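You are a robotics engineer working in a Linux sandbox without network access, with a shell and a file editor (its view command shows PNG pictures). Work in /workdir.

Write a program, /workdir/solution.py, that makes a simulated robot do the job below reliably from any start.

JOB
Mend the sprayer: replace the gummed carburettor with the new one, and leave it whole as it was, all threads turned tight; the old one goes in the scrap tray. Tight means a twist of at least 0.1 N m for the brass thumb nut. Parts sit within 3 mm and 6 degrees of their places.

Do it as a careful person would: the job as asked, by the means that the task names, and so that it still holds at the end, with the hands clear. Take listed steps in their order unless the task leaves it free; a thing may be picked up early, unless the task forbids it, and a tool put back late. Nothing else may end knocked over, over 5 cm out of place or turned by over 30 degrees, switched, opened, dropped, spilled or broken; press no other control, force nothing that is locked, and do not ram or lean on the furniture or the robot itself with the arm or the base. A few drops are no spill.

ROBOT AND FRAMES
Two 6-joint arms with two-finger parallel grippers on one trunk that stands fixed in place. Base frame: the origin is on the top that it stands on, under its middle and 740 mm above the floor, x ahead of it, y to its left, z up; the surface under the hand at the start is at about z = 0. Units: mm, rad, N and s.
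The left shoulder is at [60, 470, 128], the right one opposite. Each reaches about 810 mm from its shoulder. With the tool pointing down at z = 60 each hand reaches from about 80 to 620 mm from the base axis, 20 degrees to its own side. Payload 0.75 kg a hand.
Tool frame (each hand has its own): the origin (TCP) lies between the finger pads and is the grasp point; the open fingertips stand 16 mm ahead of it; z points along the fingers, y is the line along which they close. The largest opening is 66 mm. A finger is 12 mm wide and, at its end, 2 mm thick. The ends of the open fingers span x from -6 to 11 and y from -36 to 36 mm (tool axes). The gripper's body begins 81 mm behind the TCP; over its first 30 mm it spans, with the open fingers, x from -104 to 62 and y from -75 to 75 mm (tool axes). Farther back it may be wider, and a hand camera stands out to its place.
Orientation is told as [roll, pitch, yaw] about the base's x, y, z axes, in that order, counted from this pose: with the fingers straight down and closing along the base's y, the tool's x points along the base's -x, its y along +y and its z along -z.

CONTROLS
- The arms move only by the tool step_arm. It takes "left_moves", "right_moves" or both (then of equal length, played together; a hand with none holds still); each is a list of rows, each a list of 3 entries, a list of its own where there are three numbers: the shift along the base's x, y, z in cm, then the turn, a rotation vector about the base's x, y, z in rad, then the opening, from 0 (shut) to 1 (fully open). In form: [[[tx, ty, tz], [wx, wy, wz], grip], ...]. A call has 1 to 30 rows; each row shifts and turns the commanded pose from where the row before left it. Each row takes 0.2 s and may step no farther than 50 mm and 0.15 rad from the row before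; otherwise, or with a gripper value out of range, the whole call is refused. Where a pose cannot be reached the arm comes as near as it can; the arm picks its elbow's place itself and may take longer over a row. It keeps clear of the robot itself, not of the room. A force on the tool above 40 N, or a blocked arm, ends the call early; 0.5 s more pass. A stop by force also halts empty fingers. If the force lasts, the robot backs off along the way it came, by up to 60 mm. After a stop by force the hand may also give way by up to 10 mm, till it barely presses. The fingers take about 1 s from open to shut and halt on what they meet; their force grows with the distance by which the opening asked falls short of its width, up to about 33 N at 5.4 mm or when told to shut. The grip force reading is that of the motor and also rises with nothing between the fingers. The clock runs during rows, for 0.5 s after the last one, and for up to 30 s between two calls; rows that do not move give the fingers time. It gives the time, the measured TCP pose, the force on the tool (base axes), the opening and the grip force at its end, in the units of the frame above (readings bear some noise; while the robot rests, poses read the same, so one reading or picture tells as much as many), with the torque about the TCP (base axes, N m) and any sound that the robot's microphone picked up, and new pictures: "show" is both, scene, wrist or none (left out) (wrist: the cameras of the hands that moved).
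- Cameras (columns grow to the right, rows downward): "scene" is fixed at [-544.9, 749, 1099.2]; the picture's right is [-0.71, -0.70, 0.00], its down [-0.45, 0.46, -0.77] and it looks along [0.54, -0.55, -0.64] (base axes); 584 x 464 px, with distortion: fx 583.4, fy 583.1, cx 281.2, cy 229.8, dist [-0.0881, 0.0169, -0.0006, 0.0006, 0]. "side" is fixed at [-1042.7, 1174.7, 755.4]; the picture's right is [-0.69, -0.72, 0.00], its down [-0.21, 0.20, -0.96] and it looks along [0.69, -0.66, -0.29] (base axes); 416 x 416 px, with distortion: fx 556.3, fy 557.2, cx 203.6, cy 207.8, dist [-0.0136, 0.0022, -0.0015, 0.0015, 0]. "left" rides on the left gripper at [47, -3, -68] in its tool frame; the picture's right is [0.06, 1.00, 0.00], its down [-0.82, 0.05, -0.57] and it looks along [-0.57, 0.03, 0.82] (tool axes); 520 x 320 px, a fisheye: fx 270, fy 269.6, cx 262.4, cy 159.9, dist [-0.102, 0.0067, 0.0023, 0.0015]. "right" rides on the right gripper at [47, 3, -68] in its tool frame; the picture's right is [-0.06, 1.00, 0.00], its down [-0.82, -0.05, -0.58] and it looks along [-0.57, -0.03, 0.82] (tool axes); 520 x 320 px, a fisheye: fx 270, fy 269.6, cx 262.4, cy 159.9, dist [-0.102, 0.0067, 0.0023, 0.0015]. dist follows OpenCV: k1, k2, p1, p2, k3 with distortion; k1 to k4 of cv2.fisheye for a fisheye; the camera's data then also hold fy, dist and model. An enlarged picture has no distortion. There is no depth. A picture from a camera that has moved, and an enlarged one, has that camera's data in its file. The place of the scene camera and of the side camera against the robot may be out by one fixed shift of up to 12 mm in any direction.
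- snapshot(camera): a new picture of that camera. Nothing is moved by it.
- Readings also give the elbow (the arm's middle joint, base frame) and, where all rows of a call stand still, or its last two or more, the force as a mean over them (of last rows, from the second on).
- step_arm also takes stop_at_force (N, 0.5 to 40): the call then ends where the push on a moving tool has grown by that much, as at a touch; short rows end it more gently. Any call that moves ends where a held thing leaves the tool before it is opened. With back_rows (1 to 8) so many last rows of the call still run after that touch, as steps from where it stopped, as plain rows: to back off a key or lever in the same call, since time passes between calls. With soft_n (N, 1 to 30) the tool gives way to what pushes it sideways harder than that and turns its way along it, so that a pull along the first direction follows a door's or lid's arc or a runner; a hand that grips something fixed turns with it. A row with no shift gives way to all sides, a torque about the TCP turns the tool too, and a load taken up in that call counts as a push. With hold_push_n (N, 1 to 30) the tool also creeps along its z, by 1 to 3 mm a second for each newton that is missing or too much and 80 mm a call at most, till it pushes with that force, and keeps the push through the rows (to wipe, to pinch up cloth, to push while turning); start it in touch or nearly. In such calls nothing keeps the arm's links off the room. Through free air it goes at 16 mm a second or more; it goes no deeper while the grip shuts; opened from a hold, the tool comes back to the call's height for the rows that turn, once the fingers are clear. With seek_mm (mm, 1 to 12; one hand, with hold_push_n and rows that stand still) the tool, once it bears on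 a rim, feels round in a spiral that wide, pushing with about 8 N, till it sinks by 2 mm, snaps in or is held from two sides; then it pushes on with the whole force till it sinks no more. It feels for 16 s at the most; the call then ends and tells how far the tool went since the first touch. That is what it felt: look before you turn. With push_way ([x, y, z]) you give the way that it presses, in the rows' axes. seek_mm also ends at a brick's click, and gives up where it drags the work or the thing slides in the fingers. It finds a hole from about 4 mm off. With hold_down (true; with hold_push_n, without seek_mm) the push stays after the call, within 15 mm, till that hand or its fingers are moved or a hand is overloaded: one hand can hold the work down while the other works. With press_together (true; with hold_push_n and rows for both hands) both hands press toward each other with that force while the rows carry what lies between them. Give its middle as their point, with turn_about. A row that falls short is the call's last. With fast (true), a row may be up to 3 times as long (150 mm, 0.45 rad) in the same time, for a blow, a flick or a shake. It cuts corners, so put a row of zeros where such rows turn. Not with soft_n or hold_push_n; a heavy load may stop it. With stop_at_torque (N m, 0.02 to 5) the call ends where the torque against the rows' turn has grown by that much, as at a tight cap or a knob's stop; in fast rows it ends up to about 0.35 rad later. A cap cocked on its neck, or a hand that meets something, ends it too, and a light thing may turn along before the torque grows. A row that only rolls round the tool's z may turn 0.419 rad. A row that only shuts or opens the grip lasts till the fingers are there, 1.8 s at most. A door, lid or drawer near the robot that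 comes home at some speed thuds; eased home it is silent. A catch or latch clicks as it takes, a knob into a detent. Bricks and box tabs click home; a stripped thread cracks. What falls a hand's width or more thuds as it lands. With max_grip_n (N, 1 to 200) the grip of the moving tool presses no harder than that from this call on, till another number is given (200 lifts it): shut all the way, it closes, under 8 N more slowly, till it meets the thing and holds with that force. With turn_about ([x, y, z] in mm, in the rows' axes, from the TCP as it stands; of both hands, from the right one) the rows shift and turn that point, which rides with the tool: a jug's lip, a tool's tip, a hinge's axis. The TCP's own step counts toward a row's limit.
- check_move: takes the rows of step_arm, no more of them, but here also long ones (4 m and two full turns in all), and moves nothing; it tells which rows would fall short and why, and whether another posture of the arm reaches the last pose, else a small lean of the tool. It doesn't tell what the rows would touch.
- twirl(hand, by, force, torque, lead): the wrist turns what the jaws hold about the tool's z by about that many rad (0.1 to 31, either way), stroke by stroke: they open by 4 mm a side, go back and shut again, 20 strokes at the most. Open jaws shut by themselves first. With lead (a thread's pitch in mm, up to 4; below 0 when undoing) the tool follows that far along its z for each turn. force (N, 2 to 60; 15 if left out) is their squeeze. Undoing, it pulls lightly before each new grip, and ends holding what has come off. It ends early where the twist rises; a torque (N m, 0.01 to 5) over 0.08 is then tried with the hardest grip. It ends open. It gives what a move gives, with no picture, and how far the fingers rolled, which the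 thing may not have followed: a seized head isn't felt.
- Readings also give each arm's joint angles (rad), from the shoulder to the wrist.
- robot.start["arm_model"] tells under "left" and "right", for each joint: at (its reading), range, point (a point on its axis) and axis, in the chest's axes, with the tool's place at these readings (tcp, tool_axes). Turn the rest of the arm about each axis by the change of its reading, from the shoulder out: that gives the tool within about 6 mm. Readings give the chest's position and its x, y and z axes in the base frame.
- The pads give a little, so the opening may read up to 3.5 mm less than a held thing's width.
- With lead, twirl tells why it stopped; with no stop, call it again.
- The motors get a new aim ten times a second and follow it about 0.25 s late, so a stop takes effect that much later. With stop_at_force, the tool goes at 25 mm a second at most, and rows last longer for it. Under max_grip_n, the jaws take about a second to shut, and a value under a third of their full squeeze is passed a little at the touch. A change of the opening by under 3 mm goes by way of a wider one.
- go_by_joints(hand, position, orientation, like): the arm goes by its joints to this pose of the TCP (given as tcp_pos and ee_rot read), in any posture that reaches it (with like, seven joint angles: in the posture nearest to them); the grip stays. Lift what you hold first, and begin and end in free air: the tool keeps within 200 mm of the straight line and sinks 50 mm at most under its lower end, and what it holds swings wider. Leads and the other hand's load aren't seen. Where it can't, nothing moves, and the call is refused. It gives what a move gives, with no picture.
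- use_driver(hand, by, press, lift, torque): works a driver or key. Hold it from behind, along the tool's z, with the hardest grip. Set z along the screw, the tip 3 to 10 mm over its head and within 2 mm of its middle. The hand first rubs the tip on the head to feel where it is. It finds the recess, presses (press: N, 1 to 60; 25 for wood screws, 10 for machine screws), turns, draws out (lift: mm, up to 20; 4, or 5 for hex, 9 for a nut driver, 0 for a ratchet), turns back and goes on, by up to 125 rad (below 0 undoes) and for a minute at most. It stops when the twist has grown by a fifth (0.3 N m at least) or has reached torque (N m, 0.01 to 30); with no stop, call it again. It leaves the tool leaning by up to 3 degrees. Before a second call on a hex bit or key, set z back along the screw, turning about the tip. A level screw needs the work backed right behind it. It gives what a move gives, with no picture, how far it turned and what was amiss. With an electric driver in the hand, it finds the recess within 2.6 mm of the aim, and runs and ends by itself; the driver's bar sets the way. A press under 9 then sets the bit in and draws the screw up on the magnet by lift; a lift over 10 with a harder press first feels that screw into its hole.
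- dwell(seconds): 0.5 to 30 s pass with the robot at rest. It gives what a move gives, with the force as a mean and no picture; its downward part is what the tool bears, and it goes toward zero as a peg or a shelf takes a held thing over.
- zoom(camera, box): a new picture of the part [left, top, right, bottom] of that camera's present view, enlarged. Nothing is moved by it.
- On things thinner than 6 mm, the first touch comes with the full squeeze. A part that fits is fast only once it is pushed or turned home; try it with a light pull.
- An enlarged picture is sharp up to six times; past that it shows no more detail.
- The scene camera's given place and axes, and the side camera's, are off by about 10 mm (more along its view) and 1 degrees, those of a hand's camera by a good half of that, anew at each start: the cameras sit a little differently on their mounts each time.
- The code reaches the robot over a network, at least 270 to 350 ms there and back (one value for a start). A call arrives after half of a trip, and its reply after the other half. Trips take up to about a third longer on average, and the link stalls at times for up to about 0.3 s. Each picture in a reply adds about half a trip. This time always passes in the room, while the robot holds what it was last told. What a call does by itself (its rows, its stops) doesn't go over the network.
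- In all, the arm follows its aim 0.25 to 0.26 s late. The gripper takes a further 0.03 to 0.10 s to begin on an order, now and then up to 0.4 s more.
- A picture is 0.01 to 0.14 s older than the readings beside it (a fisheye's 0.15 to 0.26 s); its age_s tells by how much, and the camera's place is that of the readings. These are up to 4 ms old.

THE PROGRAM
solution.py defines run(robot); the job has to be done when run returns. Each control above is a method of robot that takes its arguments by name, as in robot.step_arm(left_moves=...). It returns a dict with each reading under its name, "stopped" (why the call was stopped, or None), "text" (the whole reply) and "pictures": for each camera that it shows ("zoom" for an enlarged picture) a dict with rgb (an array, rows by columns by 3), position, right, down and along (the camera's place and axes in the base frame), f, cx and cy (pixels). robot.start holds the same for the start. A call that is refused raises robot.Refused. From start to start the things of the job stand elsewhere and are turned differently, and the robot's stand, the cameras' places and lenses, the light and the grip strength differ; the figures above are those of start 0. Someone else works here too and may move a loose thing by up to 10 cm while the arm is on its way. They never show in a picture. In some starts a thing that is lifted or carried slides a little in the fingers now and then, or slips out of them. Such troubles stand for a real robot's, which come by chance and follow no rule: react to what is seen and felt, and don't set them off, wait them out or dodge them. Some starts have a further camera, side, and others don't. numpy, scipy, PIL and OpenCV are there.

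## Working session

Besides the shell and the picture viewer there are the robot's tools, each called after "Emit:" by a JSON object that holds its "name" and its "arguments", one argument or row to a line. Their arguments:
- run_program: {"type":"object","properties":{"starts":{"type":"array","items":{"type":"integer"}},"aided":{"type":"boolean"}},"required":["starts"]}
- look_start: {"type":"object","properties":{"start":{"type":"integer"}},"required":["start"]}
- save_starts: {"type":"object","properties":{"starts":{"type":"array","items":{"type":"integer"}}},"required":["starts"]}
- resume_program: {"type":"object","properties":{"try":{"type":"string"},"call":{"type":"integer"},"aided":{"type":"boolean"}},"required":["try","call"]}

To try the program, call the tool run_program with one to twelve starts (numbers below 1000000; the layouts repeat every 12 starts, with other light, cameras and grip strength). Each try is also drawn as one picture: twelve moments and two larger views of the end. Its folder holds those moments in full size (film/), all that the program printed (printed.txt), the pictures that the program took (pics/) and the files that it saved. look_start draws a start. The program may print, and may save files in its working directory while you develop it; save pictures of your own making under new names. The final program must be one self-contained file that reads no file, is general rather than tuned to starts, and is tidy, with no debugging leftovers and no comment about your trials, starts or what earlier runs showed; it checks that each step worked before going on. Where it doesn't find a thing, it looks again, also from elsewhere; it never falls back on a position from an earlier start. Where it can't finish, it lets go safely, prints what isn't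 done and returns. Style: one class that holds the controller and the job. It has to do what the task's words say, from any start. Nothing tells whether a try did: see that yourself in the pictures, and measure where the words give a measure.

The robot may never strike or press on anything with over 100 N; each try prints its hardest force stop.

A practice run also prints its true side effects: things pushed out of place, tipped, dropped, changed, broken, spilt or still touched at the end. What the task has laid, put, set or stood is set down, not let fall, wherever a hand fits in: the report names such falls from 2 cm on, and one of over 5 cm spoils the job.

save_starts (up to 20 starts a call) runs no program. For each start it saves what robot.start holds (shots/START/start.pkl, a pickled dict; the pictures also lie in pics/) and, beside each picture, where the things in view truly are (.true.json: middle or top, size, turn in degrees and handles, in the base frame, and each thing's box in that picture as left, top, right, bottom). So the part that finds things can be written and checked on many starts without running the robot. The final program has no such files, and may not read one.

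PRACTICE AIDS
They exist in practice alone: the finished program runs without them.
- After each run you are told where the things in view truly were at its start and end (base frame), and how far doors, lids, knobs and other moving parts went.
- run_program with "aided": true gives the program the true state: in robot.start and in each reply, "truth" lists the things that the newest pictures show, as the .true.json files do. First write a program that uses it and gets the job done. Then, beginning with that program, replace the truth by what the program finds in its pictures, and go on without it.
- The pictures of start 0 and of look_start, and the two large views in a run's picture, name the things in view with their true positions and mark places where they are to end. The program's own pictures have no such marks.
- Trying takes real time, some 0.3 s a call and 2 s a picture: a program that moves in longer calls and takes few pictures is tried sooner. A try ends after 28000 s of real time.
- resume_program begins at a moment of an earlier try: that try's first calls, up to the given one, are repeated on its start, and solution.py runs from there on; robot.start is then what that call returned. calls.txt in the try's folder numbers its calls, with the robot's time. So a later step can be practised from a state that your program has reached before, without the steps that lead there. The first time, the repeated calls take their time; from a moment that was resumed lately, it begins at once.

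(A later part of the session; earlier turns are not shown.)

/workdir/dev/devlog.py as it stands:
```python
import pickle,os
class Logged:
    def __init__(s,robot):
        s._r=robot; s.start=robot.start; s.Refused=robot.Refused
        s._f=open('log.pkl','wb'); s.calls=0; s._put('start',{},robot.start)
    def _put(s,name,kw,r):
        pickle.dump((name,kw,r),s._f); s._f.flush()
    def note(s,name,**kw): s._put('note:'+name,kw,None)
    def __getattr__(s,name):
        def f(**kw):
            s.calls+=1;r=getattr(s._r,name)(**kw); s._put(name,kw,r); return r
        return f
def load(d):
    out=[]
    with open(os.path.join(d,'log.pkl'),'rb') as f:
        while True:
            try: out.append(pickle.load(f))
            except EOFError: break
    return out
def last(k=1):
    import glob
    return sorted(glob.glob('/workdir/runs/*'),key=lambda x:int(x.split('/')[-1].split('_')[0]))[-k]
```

```bash
cd /workdir; ls dev | head -100; ls runs/059_start312016/pics | wc -l; ls runs/059_start312016/film; wc -l runs/059_start312016/calls.txt; head -5 runs/059_start312016/calls.txt | cut -c1-300; cat dev/wrapper.py
```

```text
__pycache__
awk.py
b660008.png
basic.py
cmd19.pkl
core.py
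dbg.py
dbg2.py
devlog.py
drop0.py
drop1.py
drop2.py
drop3.py
drop4.py
drop5.py
drop6.py
drop7.py
drop8.py
drop9.py
e10.py
e11.py
e12.py
e13.py
e14.py
e9.py
edlib.py
ev.py
exp1.py
fingers.pkl
fl.py
kin.py
prog_v1.py
prog_v10.py
prog_v11.py
prog_v11a.py
prog_v12.py
prog_v13.py
prog_v14.py
prog_v2.py
prog_v3.py
prog_v4.py
prog_v5.py
prog_v6.py
prog_v7.py
prog_v8.py
prog_v9.py
replay.py
rp.py
sc.py
t1.py
t11.py
t12.py
t13.py
t14.py
t15.py
t16.py
t17.py
t18.py
t19.py
t2.py
t20.py
t21.py
t22.py
t23.py
t24.py
t25.py
t26.py
t27.py
t28.py
t29.py
t3.py
t4.py
t40.py
t41.py
t42.py
t43.py
t44.py
t45.py
t46.py
t47.py
t48.py
t5.py
t6.py
t7.py
t8.py
t9.py
vis.py
wrapper.py
702
00_0s.png
01_64s.png
02_105s.png
03_170s.png
04_270s.png
05_379s.png
06_586s.png
07_762s.png
08_937s.png
09_1155s.png
10_1351s.png
11_1595s.png
929 runs/059_start312016/calls.txt
1 2.6 s step_arm
2 7.1 s step_arm
3 7.5 s snapshot
4 11.9 s step_arm
5 15.7 s step_arm
import sys
sys.path.insert(0,'/workdir/dev')
import dbg2
def run(robot):dbg2.main(robot)
```

```bash
cd /workdir; ls runs/059_start312016/pics | grep png | tr '\n' ' '; grep -n snapshot runs/059_start312016/calls.txt | cut -c1-60 | sed -n 28,75p
```

```text
000_left.png 000_right.png 000_scene.png 000_side.png 004_left.png 008_right.png 011_right.png 013_right.png 015_right.png 018_right.png 020_right.png 022_right.png 026_right.png 073_right.png 077_right.png 087_right.png 131_right.png 133_right.png 143_right.png 152_right.png 155_right.png 164_right.png 175_right.png 177_right.png 187_right.png 196_right.png 198_right.png 200_right.png 208_right.png 210_right.png 212_right.png 221_right.png 223_right.png 235_right.png 238_right.png 240_right.png 242_right.png 255_right.png 261_right.png 262_right.png 263_right.png 265_right.png 267_right.png 268_right.png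 269_right.png 271_right.png 273_right.png 274_right.png 275_right.png 278_right.png 281_right.png 282_right.png 284_right.png 294_right.png 297_right.png 306_right.png 307_right.png 309_right.png 313_right.png 315_right.png 317_right.png 319_right.png 321_right.png 323_right.png 325_right.png 327_right.png 329_right.png 331_right.png 334_right.png 336_right.png 338_right.png 340_right.png 342_right.png 344_right.png 346_right.png 348_right.png 350_right.png 352_right.png 355_right.png 357_right.png 359_right.png 361_right.png 363_right.png 365_right.png 369_left.png 372_left.png 374_left.png 376_left.png 378_left.png 380_left.png 382_left.png 386_right.png 388_right.png 390_right.png 393_right.png 395_right.png 397_right.png 399_right.png 401_right.png 403_right.png 405_right.png 407_right.png 409_right.png 411_right.png 413_right.png 415_right.png 417_right.png 420_right.png 422_right.png 424_right.png 426_right.png 429_left.png 431_left.png 433_left.png 435_left.png 437_left.png 439_left.png 445_right.png 447_right.png 449_right.png 451_right.png 453_right.png 455_right.png 457_right.png 459_right.png 461_right.png 463_right.png 465_right.png 467_right.png 470_left.png 472_left.png 474_left.png 477_left.png 479_left.png 481_left.png 484_right.png 486_right.png 497_right.png 499_right.png 508_right.png 510_right.png 520_right.png 522_right.png 531_right.png 533_right.png 535_right.png 537_right.png 539_right.png 541_right.png 543_right.png 547_right.png 549_right.png 551_right.png 553_right.png 555_right.png 557_right.png 561_right.png 563_right.png 565_right.png 567_right.png 569_right.png 572_right.png 574_right.png 576_right.png 578_right.png 580_right.png 582_right.png 584_right.png 586_right.png 588_right.png 590_right.png 592_right.png 594_right.png 596_right.png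 598_right.png 600_right.png 602_right.png 604_right.png 607_right.png 609_right.png 611_right.png 613_right.png 615_right.png 617_right.png 619_right.png 621_right.png 623_right.png 625_right.png 629_left.png 631_left.png 633_left.png 635_left.png 637_left.png 640_left.png 642_left.png 646_right.png 648_right.png 650_right.png 652_right.png 654_right.png 656_right.png 658_right.png 661_right.png 663_right.png 665_right.png 667_right.png 669_right.png 672_right.png 674_right.png 677_right.png 679_right.png 681_right.png 683_right.png 685_right.png 687_right.png 689_right.png 693_left.png 695_left.png 697_left.png 699_left.png 701_left.png 704_left.png 706_left.png 709_right.png 711_right.png 713_right.png 715_right.png 717_right.png 719_right.png 721_right.png 723_right.png 725_right.png 727_right.png 729_right.png 731_right.png 733_right.png 735_right.png 737_right.png 739_right.png 741_right.png 743_right.png 745_right.png 749_left.png 751_left.png 753_left.png 755_left.png 757_left.png 759_left.png 764_right.png 766_right.png 768_right.png 770_right.png 772_right.png 774_right.png 778_right.png 780_right.png 782_right.png 784_right.png 786_right.png 788_right.png 792_right.png 794_right.png 797_right.png 799_right.png 801_right.png 803_right.png 805_right.png 807_right.png 809_right.png 811_right.png 813_right.png 815_right.png 819_left.png 821_left.png 823_left.png 825_left.png 827_left.png 829_left.png 831_left.png 835_right.png 838_right.png 840_right.png 842_right.png 844_right.png 846_right.png 848_right.png 850_right.png 852_right.png 854_right.png 856_right.png 858_right.png 860_right.png 862_right.png 864_right.png 866_right.png 868_right.png 870_right.png 872_right.png 874_right.png 876_right.png 878_right.png 880_right.png 882_right.png 884_right.png 886_right.png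 888_right.png 892_left.png 894_left.png 896_left.png 898_left.png 900_left.png 902_left.png 906_right.png 908_right.png 910_right.png 912_right.png 914_right.png 916_right.png 918_right.png 922_left.png 924_left.png 926_left.png 929_left.png 931_left.png 933_left.png 935_left.png 938_right.png 940_right.png 942_right.png 944_right.png 946_right.png 948_right.png 950_right.png 952_right.png 954_right.png 956_right.png 958_right.png 960_right.png 962_right.png 964_right.png 966_right.png 968_right.png 970_right.png 972_right.png 974_right.png 977_left.png 979_left.png 981_left.png 983_left.png 986_left.png 988_left.png 184:184 400.6 s snapshot
186:186 405.6 s snapshot
197:197 430.6 s snapshot
200:200 434.2 s snapshot
202:202 438.8 s snapshot
204:204 441.5 s snapshot
216:216 461.1 s snapshot
221:221 471.5 s snapshot
222:222 472.6 s snapshot
223:223 473.4 s snapshot
225:225 476.2 s snapshot
227:227 480.6 s snapshot
228:228 481.5 s snapshot
229:229 482.3 s snapshot
231:231 485.1 s snapshot
233:233 488.9 s snapshot
234:234 489.8 s snapshot
235:235 490.6 s snapshot
237:237 493.8 s snapshot
240:240 498.1 s snapshot
241:241 499.0 s snapshot
243:243 500.9 s snapshot
253:253 519.0 s snapshot
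255:255 525.0 s snapshot
264:264 545.1 s snapshot
265:265 545.7 s snapshot
267:267 548.9 s snapshot
270:270 556.9 s snapshot
272:272 559.0 s snapshot
274:274 561.1 s snapshot
276:276 563.2 s snapshot
278:278 565.3 s snapshot
280:280 567.4 s snapshot
282:282 573.0 s snapshot
284:284 580.3 s snapshot
286:286 582.3 s snapshot
288:288 584.4 s snapshot
290:290 586.5 s snapshot
292:292 588.7 s snapshot
294:294 590.8 s snapshot
296:296 596.2 s snapshot
298:298 604.4 s snapshot
300:300 606.5 s snapshot
302:302 608.6 s snapshot
304:304 610.7 s snapshot
306:306 612.8 s snapshot
308:308 614.9 s snapshot
310:310 617.4 s snapshot
```

```bash
cd /workdir; cat > /tmp/mont.py <<'E'
import sys,cv2,numpy as np
d=sys.argv[1]; out=sys.argv[2]; names=sys.argv[3:]
ims=[]
for n in names:
    im=cv2.imread(f'{d}/pics/{n}.png'); im=cv2.resize(im,(520,320)); cv2.putText(im,n,(5,18),0,0.6,(0,255,255),2); ims.append(im)
while len(ims)%3: ims.append(np.zeros_like(ims[0]))
cv2.imwrite(out,np.vstack([np.hstack(ims[i:i+3]) for i in range(0,len(ims),3)]))
E
python3 /tmp/mont.py runs/059_start312016 /tmp/m.png 281_right 284_right 294_right 297_right 306_right 307_right 309_right 313_right 315_right 317_right 319_right 321_right; cat dev/dbg2.py; cat dev/replay.py | head -60; cat dev/drop9.py | head -70
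```

```text
import pickle,os,sys,time,numpy as np,cv2
sys.path.insert(0,'/workdir');sys.path.insert(0,'/workdir/dev')
import prog
from prog import *
from devlog import Logged
np.set_printoptions(precision=1,suppress=True,linewidth=220)
def ang(T):return np.degrees(Rotation.from_matrix(T[:3,:3]@DOWN).as_euler('xyz'))
def xyy(T):return np.r_[T[:3,3],np.degrees(yaw_of(T))]
class Log:
    f=None;n=0;dir='fits';fits=[];dump=None;job=''
def log(*a):
    print(*a,file=Log.f or sys.stdout,flush=True)
_fit=prog.fit
def fit_(view,T,shape,prior,spread,*a):
    r=_fit(view,T,shape,prior,spread,*a);r.spread=spread;Log.fits.append((view,shape,prior,r));return r
prog.fit=fit_
_search=prog.search
def search_(views,pattern,centre,radius,cell,turns,floor=0.):
    t=time.time();r=_search(views,pattern,centre,radius,cell,turns,floor);T,s=r[0];log('    search',len(views),pattern[0][0],'%.2f'%s,xyy(T),'%.1fs'%(time.time()-t),'next %.2f'%r[1][1]);return r
prog.search=search_
def draw(tag):
    if not Log.fits:return
    view,shape,prior,b=max(Log.fits,key=lambda f:f[3].score-.004*f[3].doubt);Log.fits=[]
    x=untwist(inv(prior)@b.T)
    log('    fit',Log.n,tag,'%.2f'%b.score,'doubt %.1f'%b.doubt,x[:3],np.degrees(x[3:]))
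    if Log.dir:
        im=cv2.resize(view.rgb,None,fx=2,fy=2,interpolation=cv2.INTER_CUBIC)
        P,_=outline(view,b.T,shape)
        for p in (project(view,carry(b.T,P))+.5)*2-.5:cv2.circle(im,(int(round(p[0])),int(round(p[1]))),1,(0,255,0),-1)
        os.makedirs(Log.dir,exist_ok=True);cv2.imwrite('%s/%03d_%s.jpg'%(Log.dir,Log.n,tag.replace(' ','_')),im[...,::-1])
    if Log.dump:
        pickle.dump(dict(n=Log.n,tag=tag,job=Log.job,rgb=view.rgb,f=view.f,c=view.c,dist=view.dist,blind=np.packbits(view.blind),T=b.T,prior=prior,spread=b.spread,shape=shape,score=b.score,doubt=b.doubt),Log.dump);Log.dump.flush()
    Log.n+=1
class Dbg(Mechanic):
    first=0;last=99
    def play(s,h,moves,**o):
        f=sys._getframe(1).f_code.co_name
        if f in('go','rise'):f=sys._getframe(2).f_code.co_name+'.'+f
        try:return Mechanic.play(s,h,moves,**o)
        finally:
            r=s.now;T=s.tool(h)
            log('%3d t=%.0f %s %s n=%d'%(s.robot.calls,r['t'],h[0],f,len(moves)),T[:3,3],ang(T),'F',np.array(r[h+'_force']),'Mz',r[h+'_ft_torque'][2],'o',r[h+'_opening'],'g',r[h+'_grip_force'],(r['stopped'] or '')[11:75],*[l for l in r['text'].split('\n') if not l.startswith(('left','right','chest','t:','stopped'))])
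    def jobs(s):return Mechanic.jobs(s)[s.first:s.last]
    def persist(s,what,*a):
        names=[j[0] for j in Mechanic.jobs(s)]
        if what in names and hasattr(s.robot,'_r'):
            pickle.dump({k:v for k,v in vars(s).items() if k not in('robot','first','last') and (k!='overview' or names.index(what)==1) and k!='glimpses'},open('ck%d.pkl'%names.index(what),'wb'))
        Log.job=what;log('==',what,'calls',s.robot.calls,'t=%.0f'%s.now['t'],'real %.0f'%(time.time()-s.t0))
        return Mechanic.persist(s,what,*a)
    def recover(s):
        log('RECOVER',[(p.name,p.at) for p in s.things]);Mechanic.recover(s)
        if 'truth' in s.robot.start:
            t=s.robot.snapshot(camera='scene')['truth'];t=t['things'] if isinstance(t,dict) else t
            log('  TRUTH','; '.join('%s %s tilt %s'%(e['name'].split()[-1],e.get('centre',e.get('top')),e.get('tilt')) for e in t))
for name in('locate','check_hold','sits','find_mount'):
    def wrapm(name):
        def f(s,*a,**k):
            Log.fits=[];tag=name if name!='locate' else sys._getframe(1).f_code.co_name
            try:return getattr(Mechanic,name)(s,*a,**k)
            finally:
                draw(tag)
                if name=='check_hold':log('      held',a[0].T[:3,3],ang(a[0].T))
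        return f
    setattr(Dbg,name,wrapm(name))
def main(robot,ck=None,first=0,last=99,cls=Dbg,calls=0):
    Log.f=open('trace.txt','w');Log.n=0;Log.dump=open('fits.pkl','wb')
    m=cls(Logged(robot));m.first,m.last=first,last;m.robot.calls=calls
    if ck:
        m.overview=pickle.load(open(os.path.dirname(ck)+'/ck1.pkl','rb'))['overview']
        vars(m).update(pickle.load(open(ck,'rb')))
        if 't' in robot.start:m.now=robot.start
    m.t0=time.time()
    m.work();log('END real %.0f'%(time.time()-m.t0))
    return m
# python3 dev/replay.py RUN : plays the logged replies to the present program, writes RUN/fits.pkl
import sys;sys.path.insert(0,'/workdir/dev')
from dbg2 import *
import devlog
class R:
    class Refused(Exception):pass
    def __init__(s,L):s.L=L;s.start=L[0][2];s.calls=0
    def __getattr__(s,name):
        if name.startswith('_'):raise AttributeError(name)
        def f(**k):
            s.calls+=1;e=s.L[s.calls];assert e[0]==name,(s.calls,e[0],name);return e[2]
        return f
d=sys.argv[1];Log.f=open('/dev/null','w');Log.dir=None;Log.dump=open(d+'/fits.pkl','wb')
m=Dbg(R(devlog.load(d)));m.t0=time.time();m.work();print(d,Log.n,time.time()-m.t0)
# first nut: let go just over its stud; second nut: believed to be on the stud after it has been parked
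import dbg2
from dbg2 import *
class D9(Dbg):
    def lift(s,p):
        if p is s.nuts[0] and not getattr(p,'dropped',0):
            p.dropped=1;s.play(p.at,[30]);raise RuntimeError('HARNESS let go')
        return Dbg.lift(s,p)
    def set_down(s,p,spot):
        Dbg.set_down(s,p,spot)
        if p is s.nuts[1] and not getattr(p,'dropped',0):
            p.dropped=1;p.at='engine';raise RuntimeError('HARNESS stale')
    def jobs(s):return Dbg.jobs(s)[:3]
```

View /tmp/m.png

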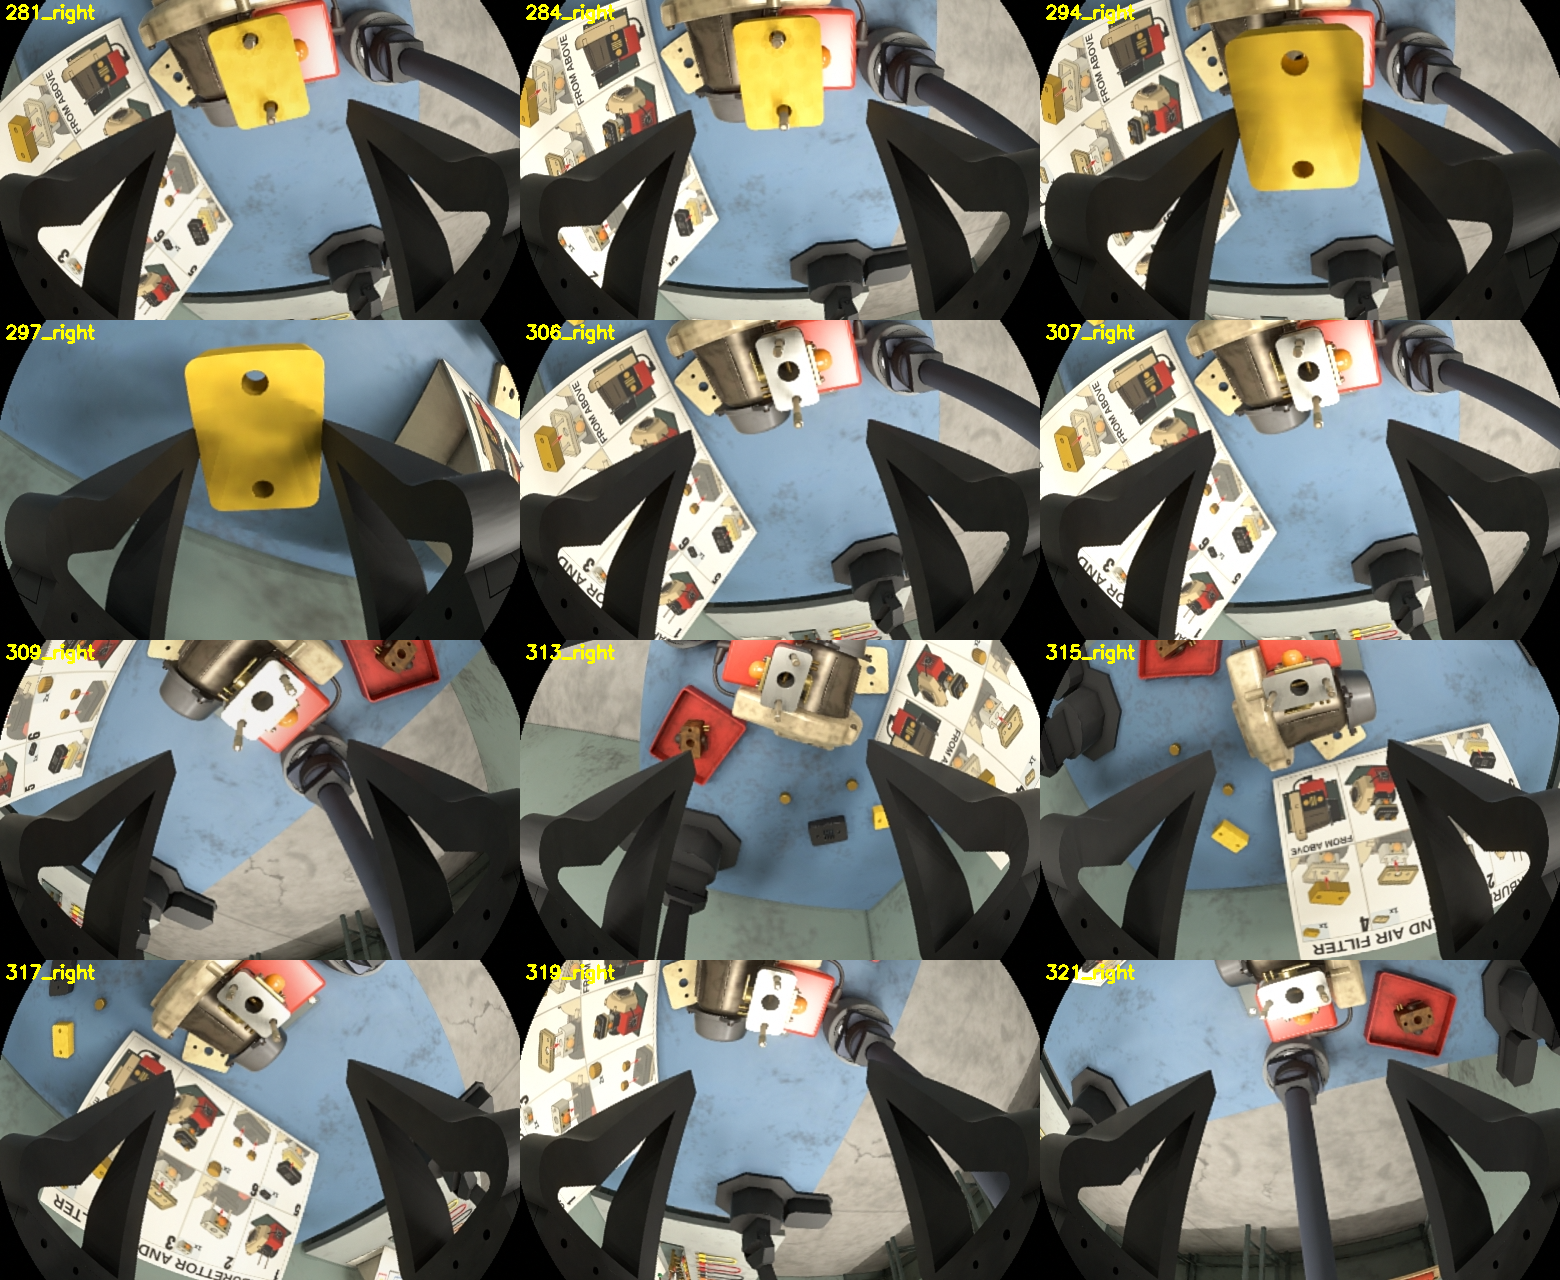

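```bash
cd /workdir; python3 /tmp/mont.py runs/059_start312016 /tmp/m.png 242_right 255_right 261_right 263_right 265_right 267_right 271_right 275_right 278_right; sed -n 200,245p runs/059_start312016/calls.txt | tr '\n' ';'
```

```text
200 434.2 s snapshot;201 438.4 s step_arm;202 438.8 s snapshot;203 441.1 s step_arm;204 441.5 s snapshot;205 443.2 s step_arm;206 445.1 s step_arm;207 447.0 s step_arm;208 448.9 s step_arm;209 450.7 s step_arm;210 453.0 s step_arm;211 454.5 s step_arm;212 455.7 s step_arm;213 457.5 s step_arm;214 459.0 s step_arm;215 460.7 s step_arm;216 461.1 s snapshot;217 467.5 s step_arm;218 468.6 s step_arm;219 469.8 s step_arm;220 471.1 s step_arm;221 471.5 s snapshot;222 472.6 s snapshot;223 473.4 s snapshot;224 475.8 s step_arm;225 476.2 s snapshot;226 480.2 s step_arm;227 480.6 s snapshot;228 481.5 s snapshot;229 482.3 s snapshot;230 484.7 s step_arm;231 485.1 s snapshot;232 488.5 s step_arm;233 488.9 s snapshot;234 489.8 s snapshot;235 490.6 s snapshot;236 493.4 s step_arm;237 493.8 s snapshot;238 496.5 s step_arm;239 497.7 s step_arm;240 498.1 s snapshot;241 499.0 s snapshot;242 500.5 s step_arm;243 500.9 s snapshot;244 502.7 s step_arm;245 504.6 s step_arm;
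```

View /tmp/m.png

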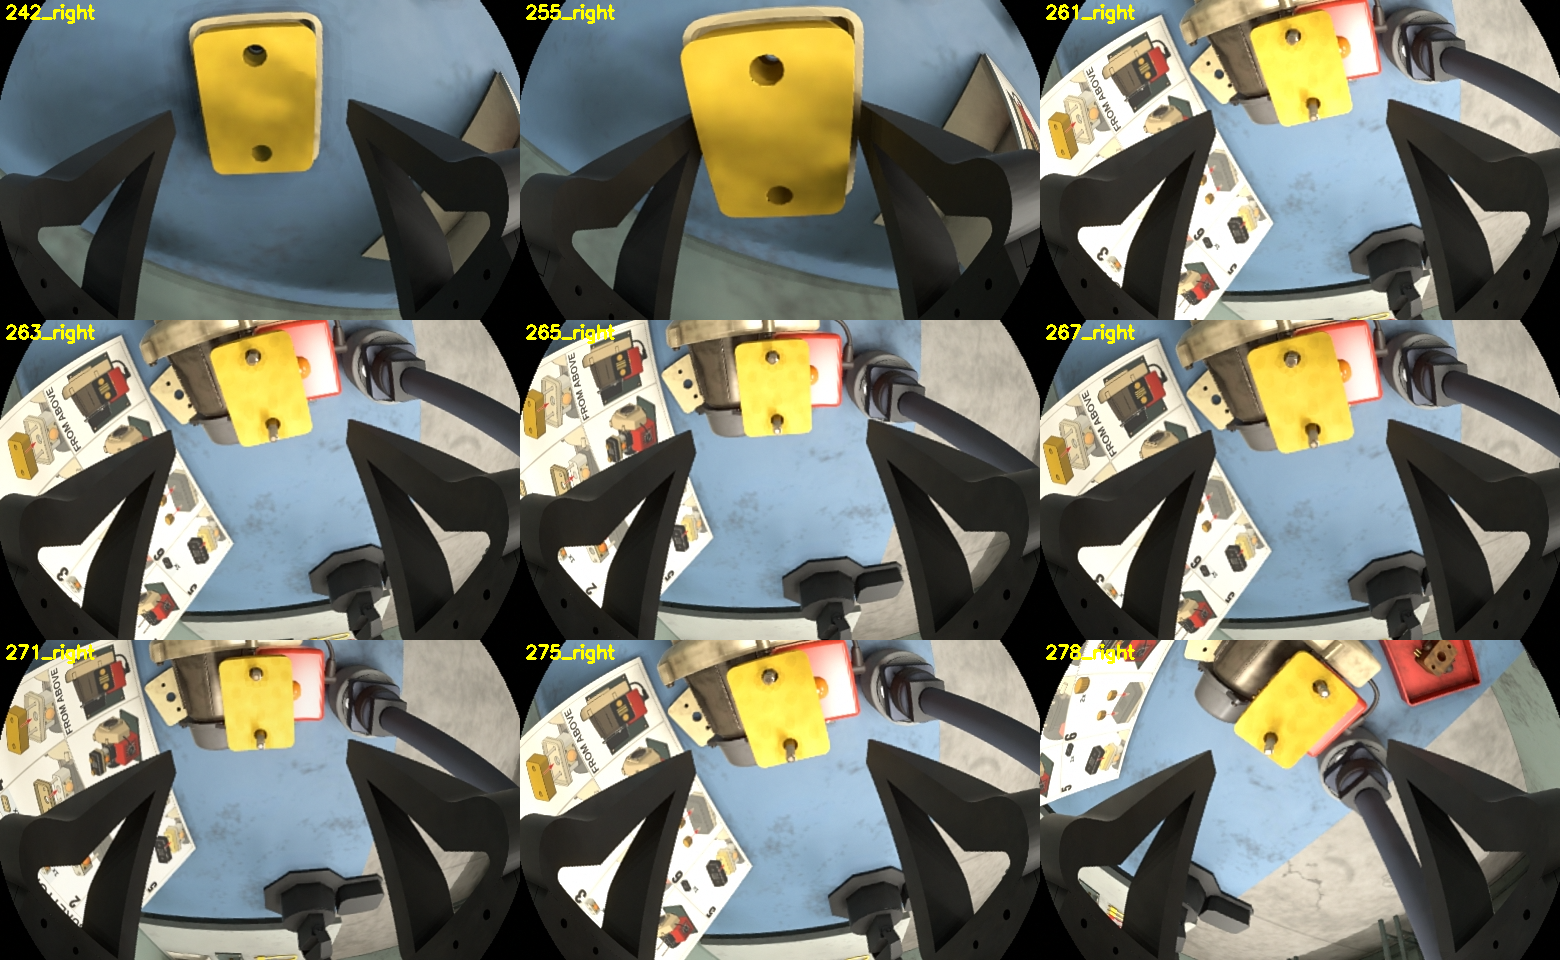

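```bash
cd /workdir; grep -l "housing has left\|housing.*left the tool\|housing.*leaves" runs/*/printed.txt; echo; for d in runs/0[3-5]*; do n=$(grep -c "Trying" $d/printed.txt); if [ $n -gt 0 ]; then echo "$(basename $d) | $(grep Trying $d/printed.txt | head -1 | cut -c11-105) | n=$n | $(tail -1 $d/printed.txt | cut -c1-12)"; fi; done | grep -v HARNESS
```

```text
runs/029_start308/printed.txt
runs/032_start321/printed.txt
runs/044_start378/printed.txt
runs/046_start388/printed.txt
runs/046_start395/printed.txt
runs/047_start395/printed.txt
runs/047_start396/printed.txt
runs/047_start397/printed.txt
runs/047_start398/printed.txt
runs/047_start399/printed.txt
runs/049_start412/printed.txt
runs/049_start416/printed.txt
runs/050_start505/printed.txt
runs/059_start312016/printed.txt

030_start312 | take off the second nut: stopped in row 7 (left hand): the held thing left the tool; the comman | n=9 | Not done: ti
030_start313 | put the gummed carburettor in the scrap tray: stopped in row 17 (left hand): the held thing lef | n=1 | The sprayer 
030_start316 | put the gummed carburettor in the scrap tray: stopped in row 17 (right hand): the held thing le | n=1 | The sprayer 
030_start321 | refit the filter housing: the filter housing with its foam has left the fingers | n=1 | The sprayer 
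032_start316 | tighten the first nut: the nut does not take the thread | n=1 | The sprayer 
032_start321 | take off the filter housing: stopped in row 11 (left hand): the held thing left the tool; the c | n=2 | The sprayer 
032_start326 | tighten the second nut: the nut does not take the thread | n=1 | The sprayer 
032_start332 | put the gummed carburettor in the scrap tray: stopped in row 17 (left hand): the held thing lef | n=1 | The sprayer 
035_start326 | take off the first nut: dropped | n=8 | END [([150.0
035_start328 | take off the first nut: dropped | n=8 | END [([239.0
036_start326 | take off the first nut: dropped | n=2 | END [([38.0,
036_start328 | take off the first nut: dropped | n=4 | END [([202.0
036_start329 | take off the first nut: dropped | n=2 | END [([-5.0,
037_start327 | take off the first nut: dropped | n=2 | END [([138.0
037_start329 | take off the first nut: dropped | n=3 | END [([308.0
037_start330 | take off the first nut: dropped | n=9 | END [([58.0,
037_start331 | take off the first nut: dropped | n=8 | END [([16.0,
037_start332 | take off the first nut: dropped | n=2 | END [([46.0,
037_start333 | take off the first nut: dropped | n=2 | END [([169.0
039_start326 | take off the filter cover: dropped | n=3 | Trying to pu
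039_start327 | take off the filter cover: dropped | n=8 | FAILED
039_start328 | take off the filter cover: dropped | n=8 | FAILED
039_start329 | take off the filter cover: dropped | n=3 | Trying to pu
040_start327 | take off the filter cover: dropped | n=1 | Trying to ta
040_start328 | take off the filter cover: dropped | n=1 | Trying to ta
040_start331 | take off the filter cover: dropped | n=1 | Trying to ta
040_start332 | take off the filter cover: dropped | n=1 | Trying to ta
041_start333 | put the gummed carburettor in the scrap tray: dropped | n=8 | Not done: pu
041_start334 | put the gummed carburettor in the scrap tray: dropped | n=1 | The sprayer 
041_start335 | put the gummed carburettor in the scrap tray: dropped | n=8 | Not done: pu
042_start333 | put the gummed carburettor in the scrap tray: dropped | n=1 | The sprayer 
042_start335 | put the gummed carburettor in the scrap tray: dropped | n=1 | The sprayer 
043_start360 | take off the filter housing: the filter housing with its foam has left the fingers | n=3 | The sprayer 
043_start369 | tighten the second nut: stopped in row 2 (left hand): the held thing left the tool; the command | n=1 | The sprayer 
044_start378 | take off the filter housing: stopped in row 11 (left hand): the held thing left the tool; the c | n=1 | T [('housing
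045_start389 | put the gummed carburettor in the scrap tray: stopped in row 15 (right hand): the force on the  | n=1 | DROP new 4/1
046_start388 | take off the filter cover: the filter cover has left the fingers | n=9 | Not done: ta
046_start393 | take off the filter cover: the filter cover has left the fingers | n=8 | Not done: ta
046_start395 | take off the filter cover: the filter cover has left the fingers | n=4 | The sprayer 
047_start388 | take off the filter cover: the filter cover has left the fingers | n=8 | Not done: ta
047_start395 | take off the filter cover: the filter cover has left the fingers | n=9 | Not done: ta
047_start396 | take off the filter cover: the filter cover has left the fingers | n=2 | The sprayer 
047_start397 | take off the filter cover: the filter cover has left the fingers | n=3 | The sprayer 
047_start398 | take off the filter cover: the filter cover has left the fingers | n=2 | The sprayer 
047_start399 | take off the filter cover: the filter cover has left the fingers | n=9 | Not done: ta
048_start405 | tighten the second nut: stopped in row 1 (left hand): the held thing left the tool; the command | n=1 | The sprayer 
048_start408 | take off the first nut: stopped in row 21 (left hand): the held thing left the tool; the comman | n=3 | The sprayer 
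048_start409 | tighten the second nut: the fingers close to 0 mm instead of 18 | n=1 | The sprayer 
048_start411 | tighten the second nut: the nut has shifted in the fingers | n=1 | The sprayer 
049_start412 | take off the filter housing: stopped in row 11 (right hand): the held thing left the tool; the  | n=1 | The sprayer 
049_start415 | tighten the first nut: the nut has shifted in the fingers | n=1 | The sprayer 
049_start416 | refit the filter housing: the filter housing has left the fingers | n=1 | The sprayer 
050_start500 | take off the second nut: stopped in row 11 (left hand): the held thing left the tool; the comma | n=1 | The sprayer 
050_start502 | tighten the second nut: the nut has shifted in the fingers | n=1 | The sprayer 
050_start505 | refit the filter housing: stopped in row 27 (left hand): the held thing left the tool; the comm | n=8 | Not done: re
050_start507 | refit the filter housing: the arm cannot follow | n=2 | The sprayer 
050_start508 | tighten the first nut: the nut has shifted in the fingers | n=1 | The sprayer 
050_start511 | tighten the first nut: the nut has shifted in the fingers | n=1 | The sprayer 
051_start508 | take off the second nut: the thumb nut has left the fingers | n=5 | The sprayer 
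052_start426 | tighten the second nut: stopped in row 8 (left hand): the held thing left the tool; the command | n=1 | The sprayer 
052_start433 | fit the new carburettor: the new carburettor has left the fingers | n=2 | The sprayer 
053_start611 | tighten the first nut: the nut has shifted in the fingers | n=1 | The sprayer 
054_start12000 | tighten the second nut: the thumb nut has left the fingers | n=2 | The sprayer 
054_start660008 | put the gummed carburettor in the scrap tray: the gummed carburettor is not found | n=1 | The sprayer 
054_start828286 | take off the second nut: stopped in row 2 (left hand): the held thing left the tool; the comman | n=8 | Not done: ta
054_start87001 | put the gummed carburettor in the scrap tray: stopped in row 17 (left hand): the force on the t | n=3 | The sprayer 
055_start660008 | tighten the second nut: the fingers close to 0 mm instead of 18 | n=1 | The sprayer 
058_start436 | take off the first nut: the thumb nut is not found | n=1 | The sprayer 
059_start312016 | refit the filter housing: the filter housing has left the fingers | n=8 | Not done: re
059_start672021 | refit the filter housing: the arm cannot follow | n=1 | The sprayer 
```

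```bash
cd /workdir; for r in 029_start308 030_start321 032_start321 043_start360 049_start412 049_start416 050_start505; do echo "#### $r"; cat runs/$r/printed.txt | cut -c1-170 | head -4; [ -f runs/$r/trace.txt ] && grep -B3 -A3 -m1 RECOVER runs/$r/trace.txt | cut -c1-200; done
```

```text
#### 029_start308
Trying to take off the filter housing: stopped in row 11 (left hand): the held thing left the tool; the commanded pose is now the measured one
The sprayer is mended.
144 t=345 l close_in n=2 [148.5  57.3 188.7] [  0.3  -0.1 -89.8] F [  2.  -13.9   3.2] Mz -0.02 o 66.0 g 0.1 
145 t=347 l grasp n=1 [148.5  57.5 188.6] [  0.4  -0.5 -89.7] F [  2.  -11.1   2.9] Mz 0.01 o 55.1 g 32.8 
146 t=350 l take_off n=11 [148.4  58.7 237.7] [  0.4  -0.4 -89.8] F [ 1.6 -6.9  5.2] Mz -0.02 o 0.0 g 26.1 row 11 (left hand): the held thing left the tool; the commanded 
RECOVER [('gummed carburettor', 'engine'), ('new carburettor', 'bench'), ('filter housing with its foam', 'left'), ('filter cover', 'bench'), ('thumb nut', 'bench'), ('thumb nut', 'bench'), ('scrap tr
147 t=352 l recover n=1 [148.4  58.8 237.3] [  0.4  -0.3 -89.8] F [ 1.3 -3.9  2.5] Mz -0.01 o 35.9 g 0.1 
148 t=353 l recover.rise n=2 [147.9  60.8 277.8] [  0.4  -0.1 -89.6] F [-3.5 13.1 -7.6] Mz 0.02 o 35.9 g 0.1 
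149 t=354 r recover n=1 [ 302.8 -406.7  331.8] [ 0.2 -0.6 -1.8] F [ 0.7  0.1 -0.1] Mz -0.04 o 66.1 g 0.1 
#### 030_start321
Trying to refit the filter housing: the filter housing with its foam has left the fingers
The sprayer is mended.
#### 032_start321
Trying to take off the filter housing: stopped in row 11 (left hand): the held thing left the tool; the commanded pose is now the measured one
Trying to refit the filter housing: stopped in row 1 (left hand): the held thing left the tool; the commanded pose is now the measured one
The sprayer is mended.
144 t=337 l close_in n=1 [151.8  33.8 189.6] [  0.1  -0.1 -91. ] F [ 1.2 -3.3  4.3] Mz -0.04 o 66.0 g 0.0 
145 t=339 l grasp n=1 [150.9  33.5 189.1] [  0.   -0.2 -91.1] F [ 0.4 -0.8  4.8] Mz 0.04 o 55.3 g 33.2 
146 t=342 l take_off n=11 [150.6  34.4 234.1] [  0.   -0.2 -91.3] F [ 1.3 -5.3  5.3] Mz -0.03 o 0.0 g 25.5 row 11 (left hand): the held thing left the tool; the commanded 
RECOVER [('gummed carburettor', 'engine'), ('new carburettor', 'bench'), ('filter housing with its foam', 'left'), ('filter cover', 'bench'), ('thumb nut', 'bench'), ('thumb nut', 'bench'), ('scrap tr
147 t=344 l recover n=1 [150.5  33.9 233.1] [  0.   -0.2 -91.3] F [ 1.2 -6.2  4.7] Mz -0.03 o 35.9 g 0.1 
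148 t=345 l recover.rise n=2 [150.1  36.5 279.4] [  0.1  -0.3 -91.5] F [-2.3 13.6 -7.5] Mz -0.01 o 35.9 g 0.0 
149 t=346 r recover n=1 [ 300.7 -405.4  325. ] [-0.1 -0.1  0.6] F [ 0.1 -0.3  1.2] Mz -0.02 o 65.8 g 0.1 
#### 043_start360
Trying to take off the filter housing: the filter housing with its foam has left the fingers
Trying to take off the filter housing: the filter housing with its foam is not found
Trying to put the gummed carburettor in the scrap tray: stopped in row 3 (right hand): the held thing left the tool; the commanded pose is now the measured one
The sprayer is mended.
      held [ 1.9  0.1 17.7] [ 0.5  0.6 -0.2]
141 t=338 l follow n=17 [103.1 271.8 124.9] [   0.5   -1.2 -120.5] F [-1.7 -0.5  4. ] Mz -0.03 o 45.0 g 32.2  heard: thud
      held [ 1.9  0.1 17.7] [ 0.5  0.6 -0.2]
RECOVER [('gummed carburettor', 'engine'), ('new carburettor', 'loose'), ('filter housing with its foam', 'left'), ('filter cover', 'loose'), ('thumb nut', 'loose'), ('thumb nut', 'loose'), ('scrap tr
142 t=340 l recover n=1 [103.2 271.7 124.1] [   0.4   -1.  -120.2] F [-1.3  0.1  3.2] Mz 0.03 o 58.7 g 0.1 
143 t=340 l recover.rise n=1 [103.  274.7 136.5] [  -1.1    0.8 -120.1] F [-1.7  5.6 -4.3] Mz 0.0 o 58.7 g 0.0 
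144 t=342 r recover n=1 [ 301.4 -403.5  330.5] [ 0.1 -0.8  3.4] F [ 0.1 -0.3  0.4] Mz 0.02 o 66.0 g 0.0 
#### 049_start412
Trying to take off the filter housing: stopped in row 11 (right hand): the held thing left the tool; the commanded pose is now the measured one
The sprayer is mended.
135 t=324 r close_in n=2 [139.4 -39.  191.2] [-0.3 -0.2 89.7] F [ 2.6 13.9  3.7] Mz -0.02 o 66.0 g 0.2 
136 t=326 r grasp n=1 [140.2 -39.7 190.6] [-0.1 -0.2 90. ] F [ 2.2 13.2  3.8] Mz -0.03 o 55.1 g 32.6 
137 t=330 r lift n=11 [139.3 -41.4 243.8] [-0.2 -0.6 89.7] F [-0.8 -2.5 -2.2] Mz -0.03 o 0.0 g 20.1 row 11 (right hand): the held thing left the tool; the commanded
RECOVER [('gummed carburettor', 'engine'), ('new carburettor', 'loose'), ('filter housing', 'right'), ('filter foam', 'housing'), ('filter cover', 'loose'), ('thumb nut', 'loose'), ('thumb nut', 'loos
138 t=331 l recover n=1 [301.5 407.6 327.8] [ 0.4 -0.7 -1.8] F [-0.5  0.1  0.5] Mz -0.04 o 65.8 g 0.1 
139 t=332 r recover n=1 [139.2 -41.4 243.9] [-0.2 -0.6 89.7] F [-1.3 -2.3 -2.5] Mz -0.03 o 35.9 g 0.0 
140 t=334 r recover.rise n=2 [138.6 -42.1 280.9] [-0.3 -0.9 89.6] F [ -3.1 -12.3  -9.2] Mz -0.07 o 35.9 g 0.1 
#### 049_start416
Trying to refit the filter housing: the filter housing has left the fingers
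The sprayer is mended.
259 t=560 l lift.rise n=3 [302.9 409.   32.5] [  0.6  -1.3 150.1] F [-0.7 -0.3 -8. ] Mz 0.0 o 55.2 g 31.9 
260 t=561 l lift.rise n=3 [304.6 408.5  99.4] [  0.7  -1.3 150. ] F [ 1.   0.7 -6.6] Mz 0.02 o 56.2 g 0.4 
      held [ 3.1  0.5 16.7] [  -0.1    0.2 -180. ]
RECOVER [('gummed carburettor', 'tray'), ('new carburettor', 'engine'), ('filter housing', 'left'), ('filter foam', 'housing'), ('filter cover', 'loose'), ('thumb nut', 'loose'), ('thumb nut', 'loose'
261 t=562 l recover n=1 [305.  408.5 100.3] [  0.6  -1.2 150. ] F [ 0.  -0.1 -6.7] Mz -0.05 o 66.2 g 0.2 
262 t=564 l recover.rise n=2 [305.7 408.3 139. ] [  0.7  -1.2 149.9] F [ 0.9  0.1 -6.6] Mz -0.01 o 66.2 g 0.1 
263 t=565 r recover n=1 [ 302.4 -404.2  335.1] [ 1.3  2.1 -0.4] F [ 0.1  0.6 -0.8] Mz 0.0 o 66.1 g 0.0 
#### 050_start505
Trying to refit the filter housing: stopped in row 27 (left hand): the held thing left the tool; the commanded pose is now the measured one
Trying to refit the filter housing: there is no room for a hand at the filter cover
Trying to refit the filter housing: there is no room for a hand at the filter foam
Trying to refit the filter housing: there is no room for a hand at the filter foam
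```

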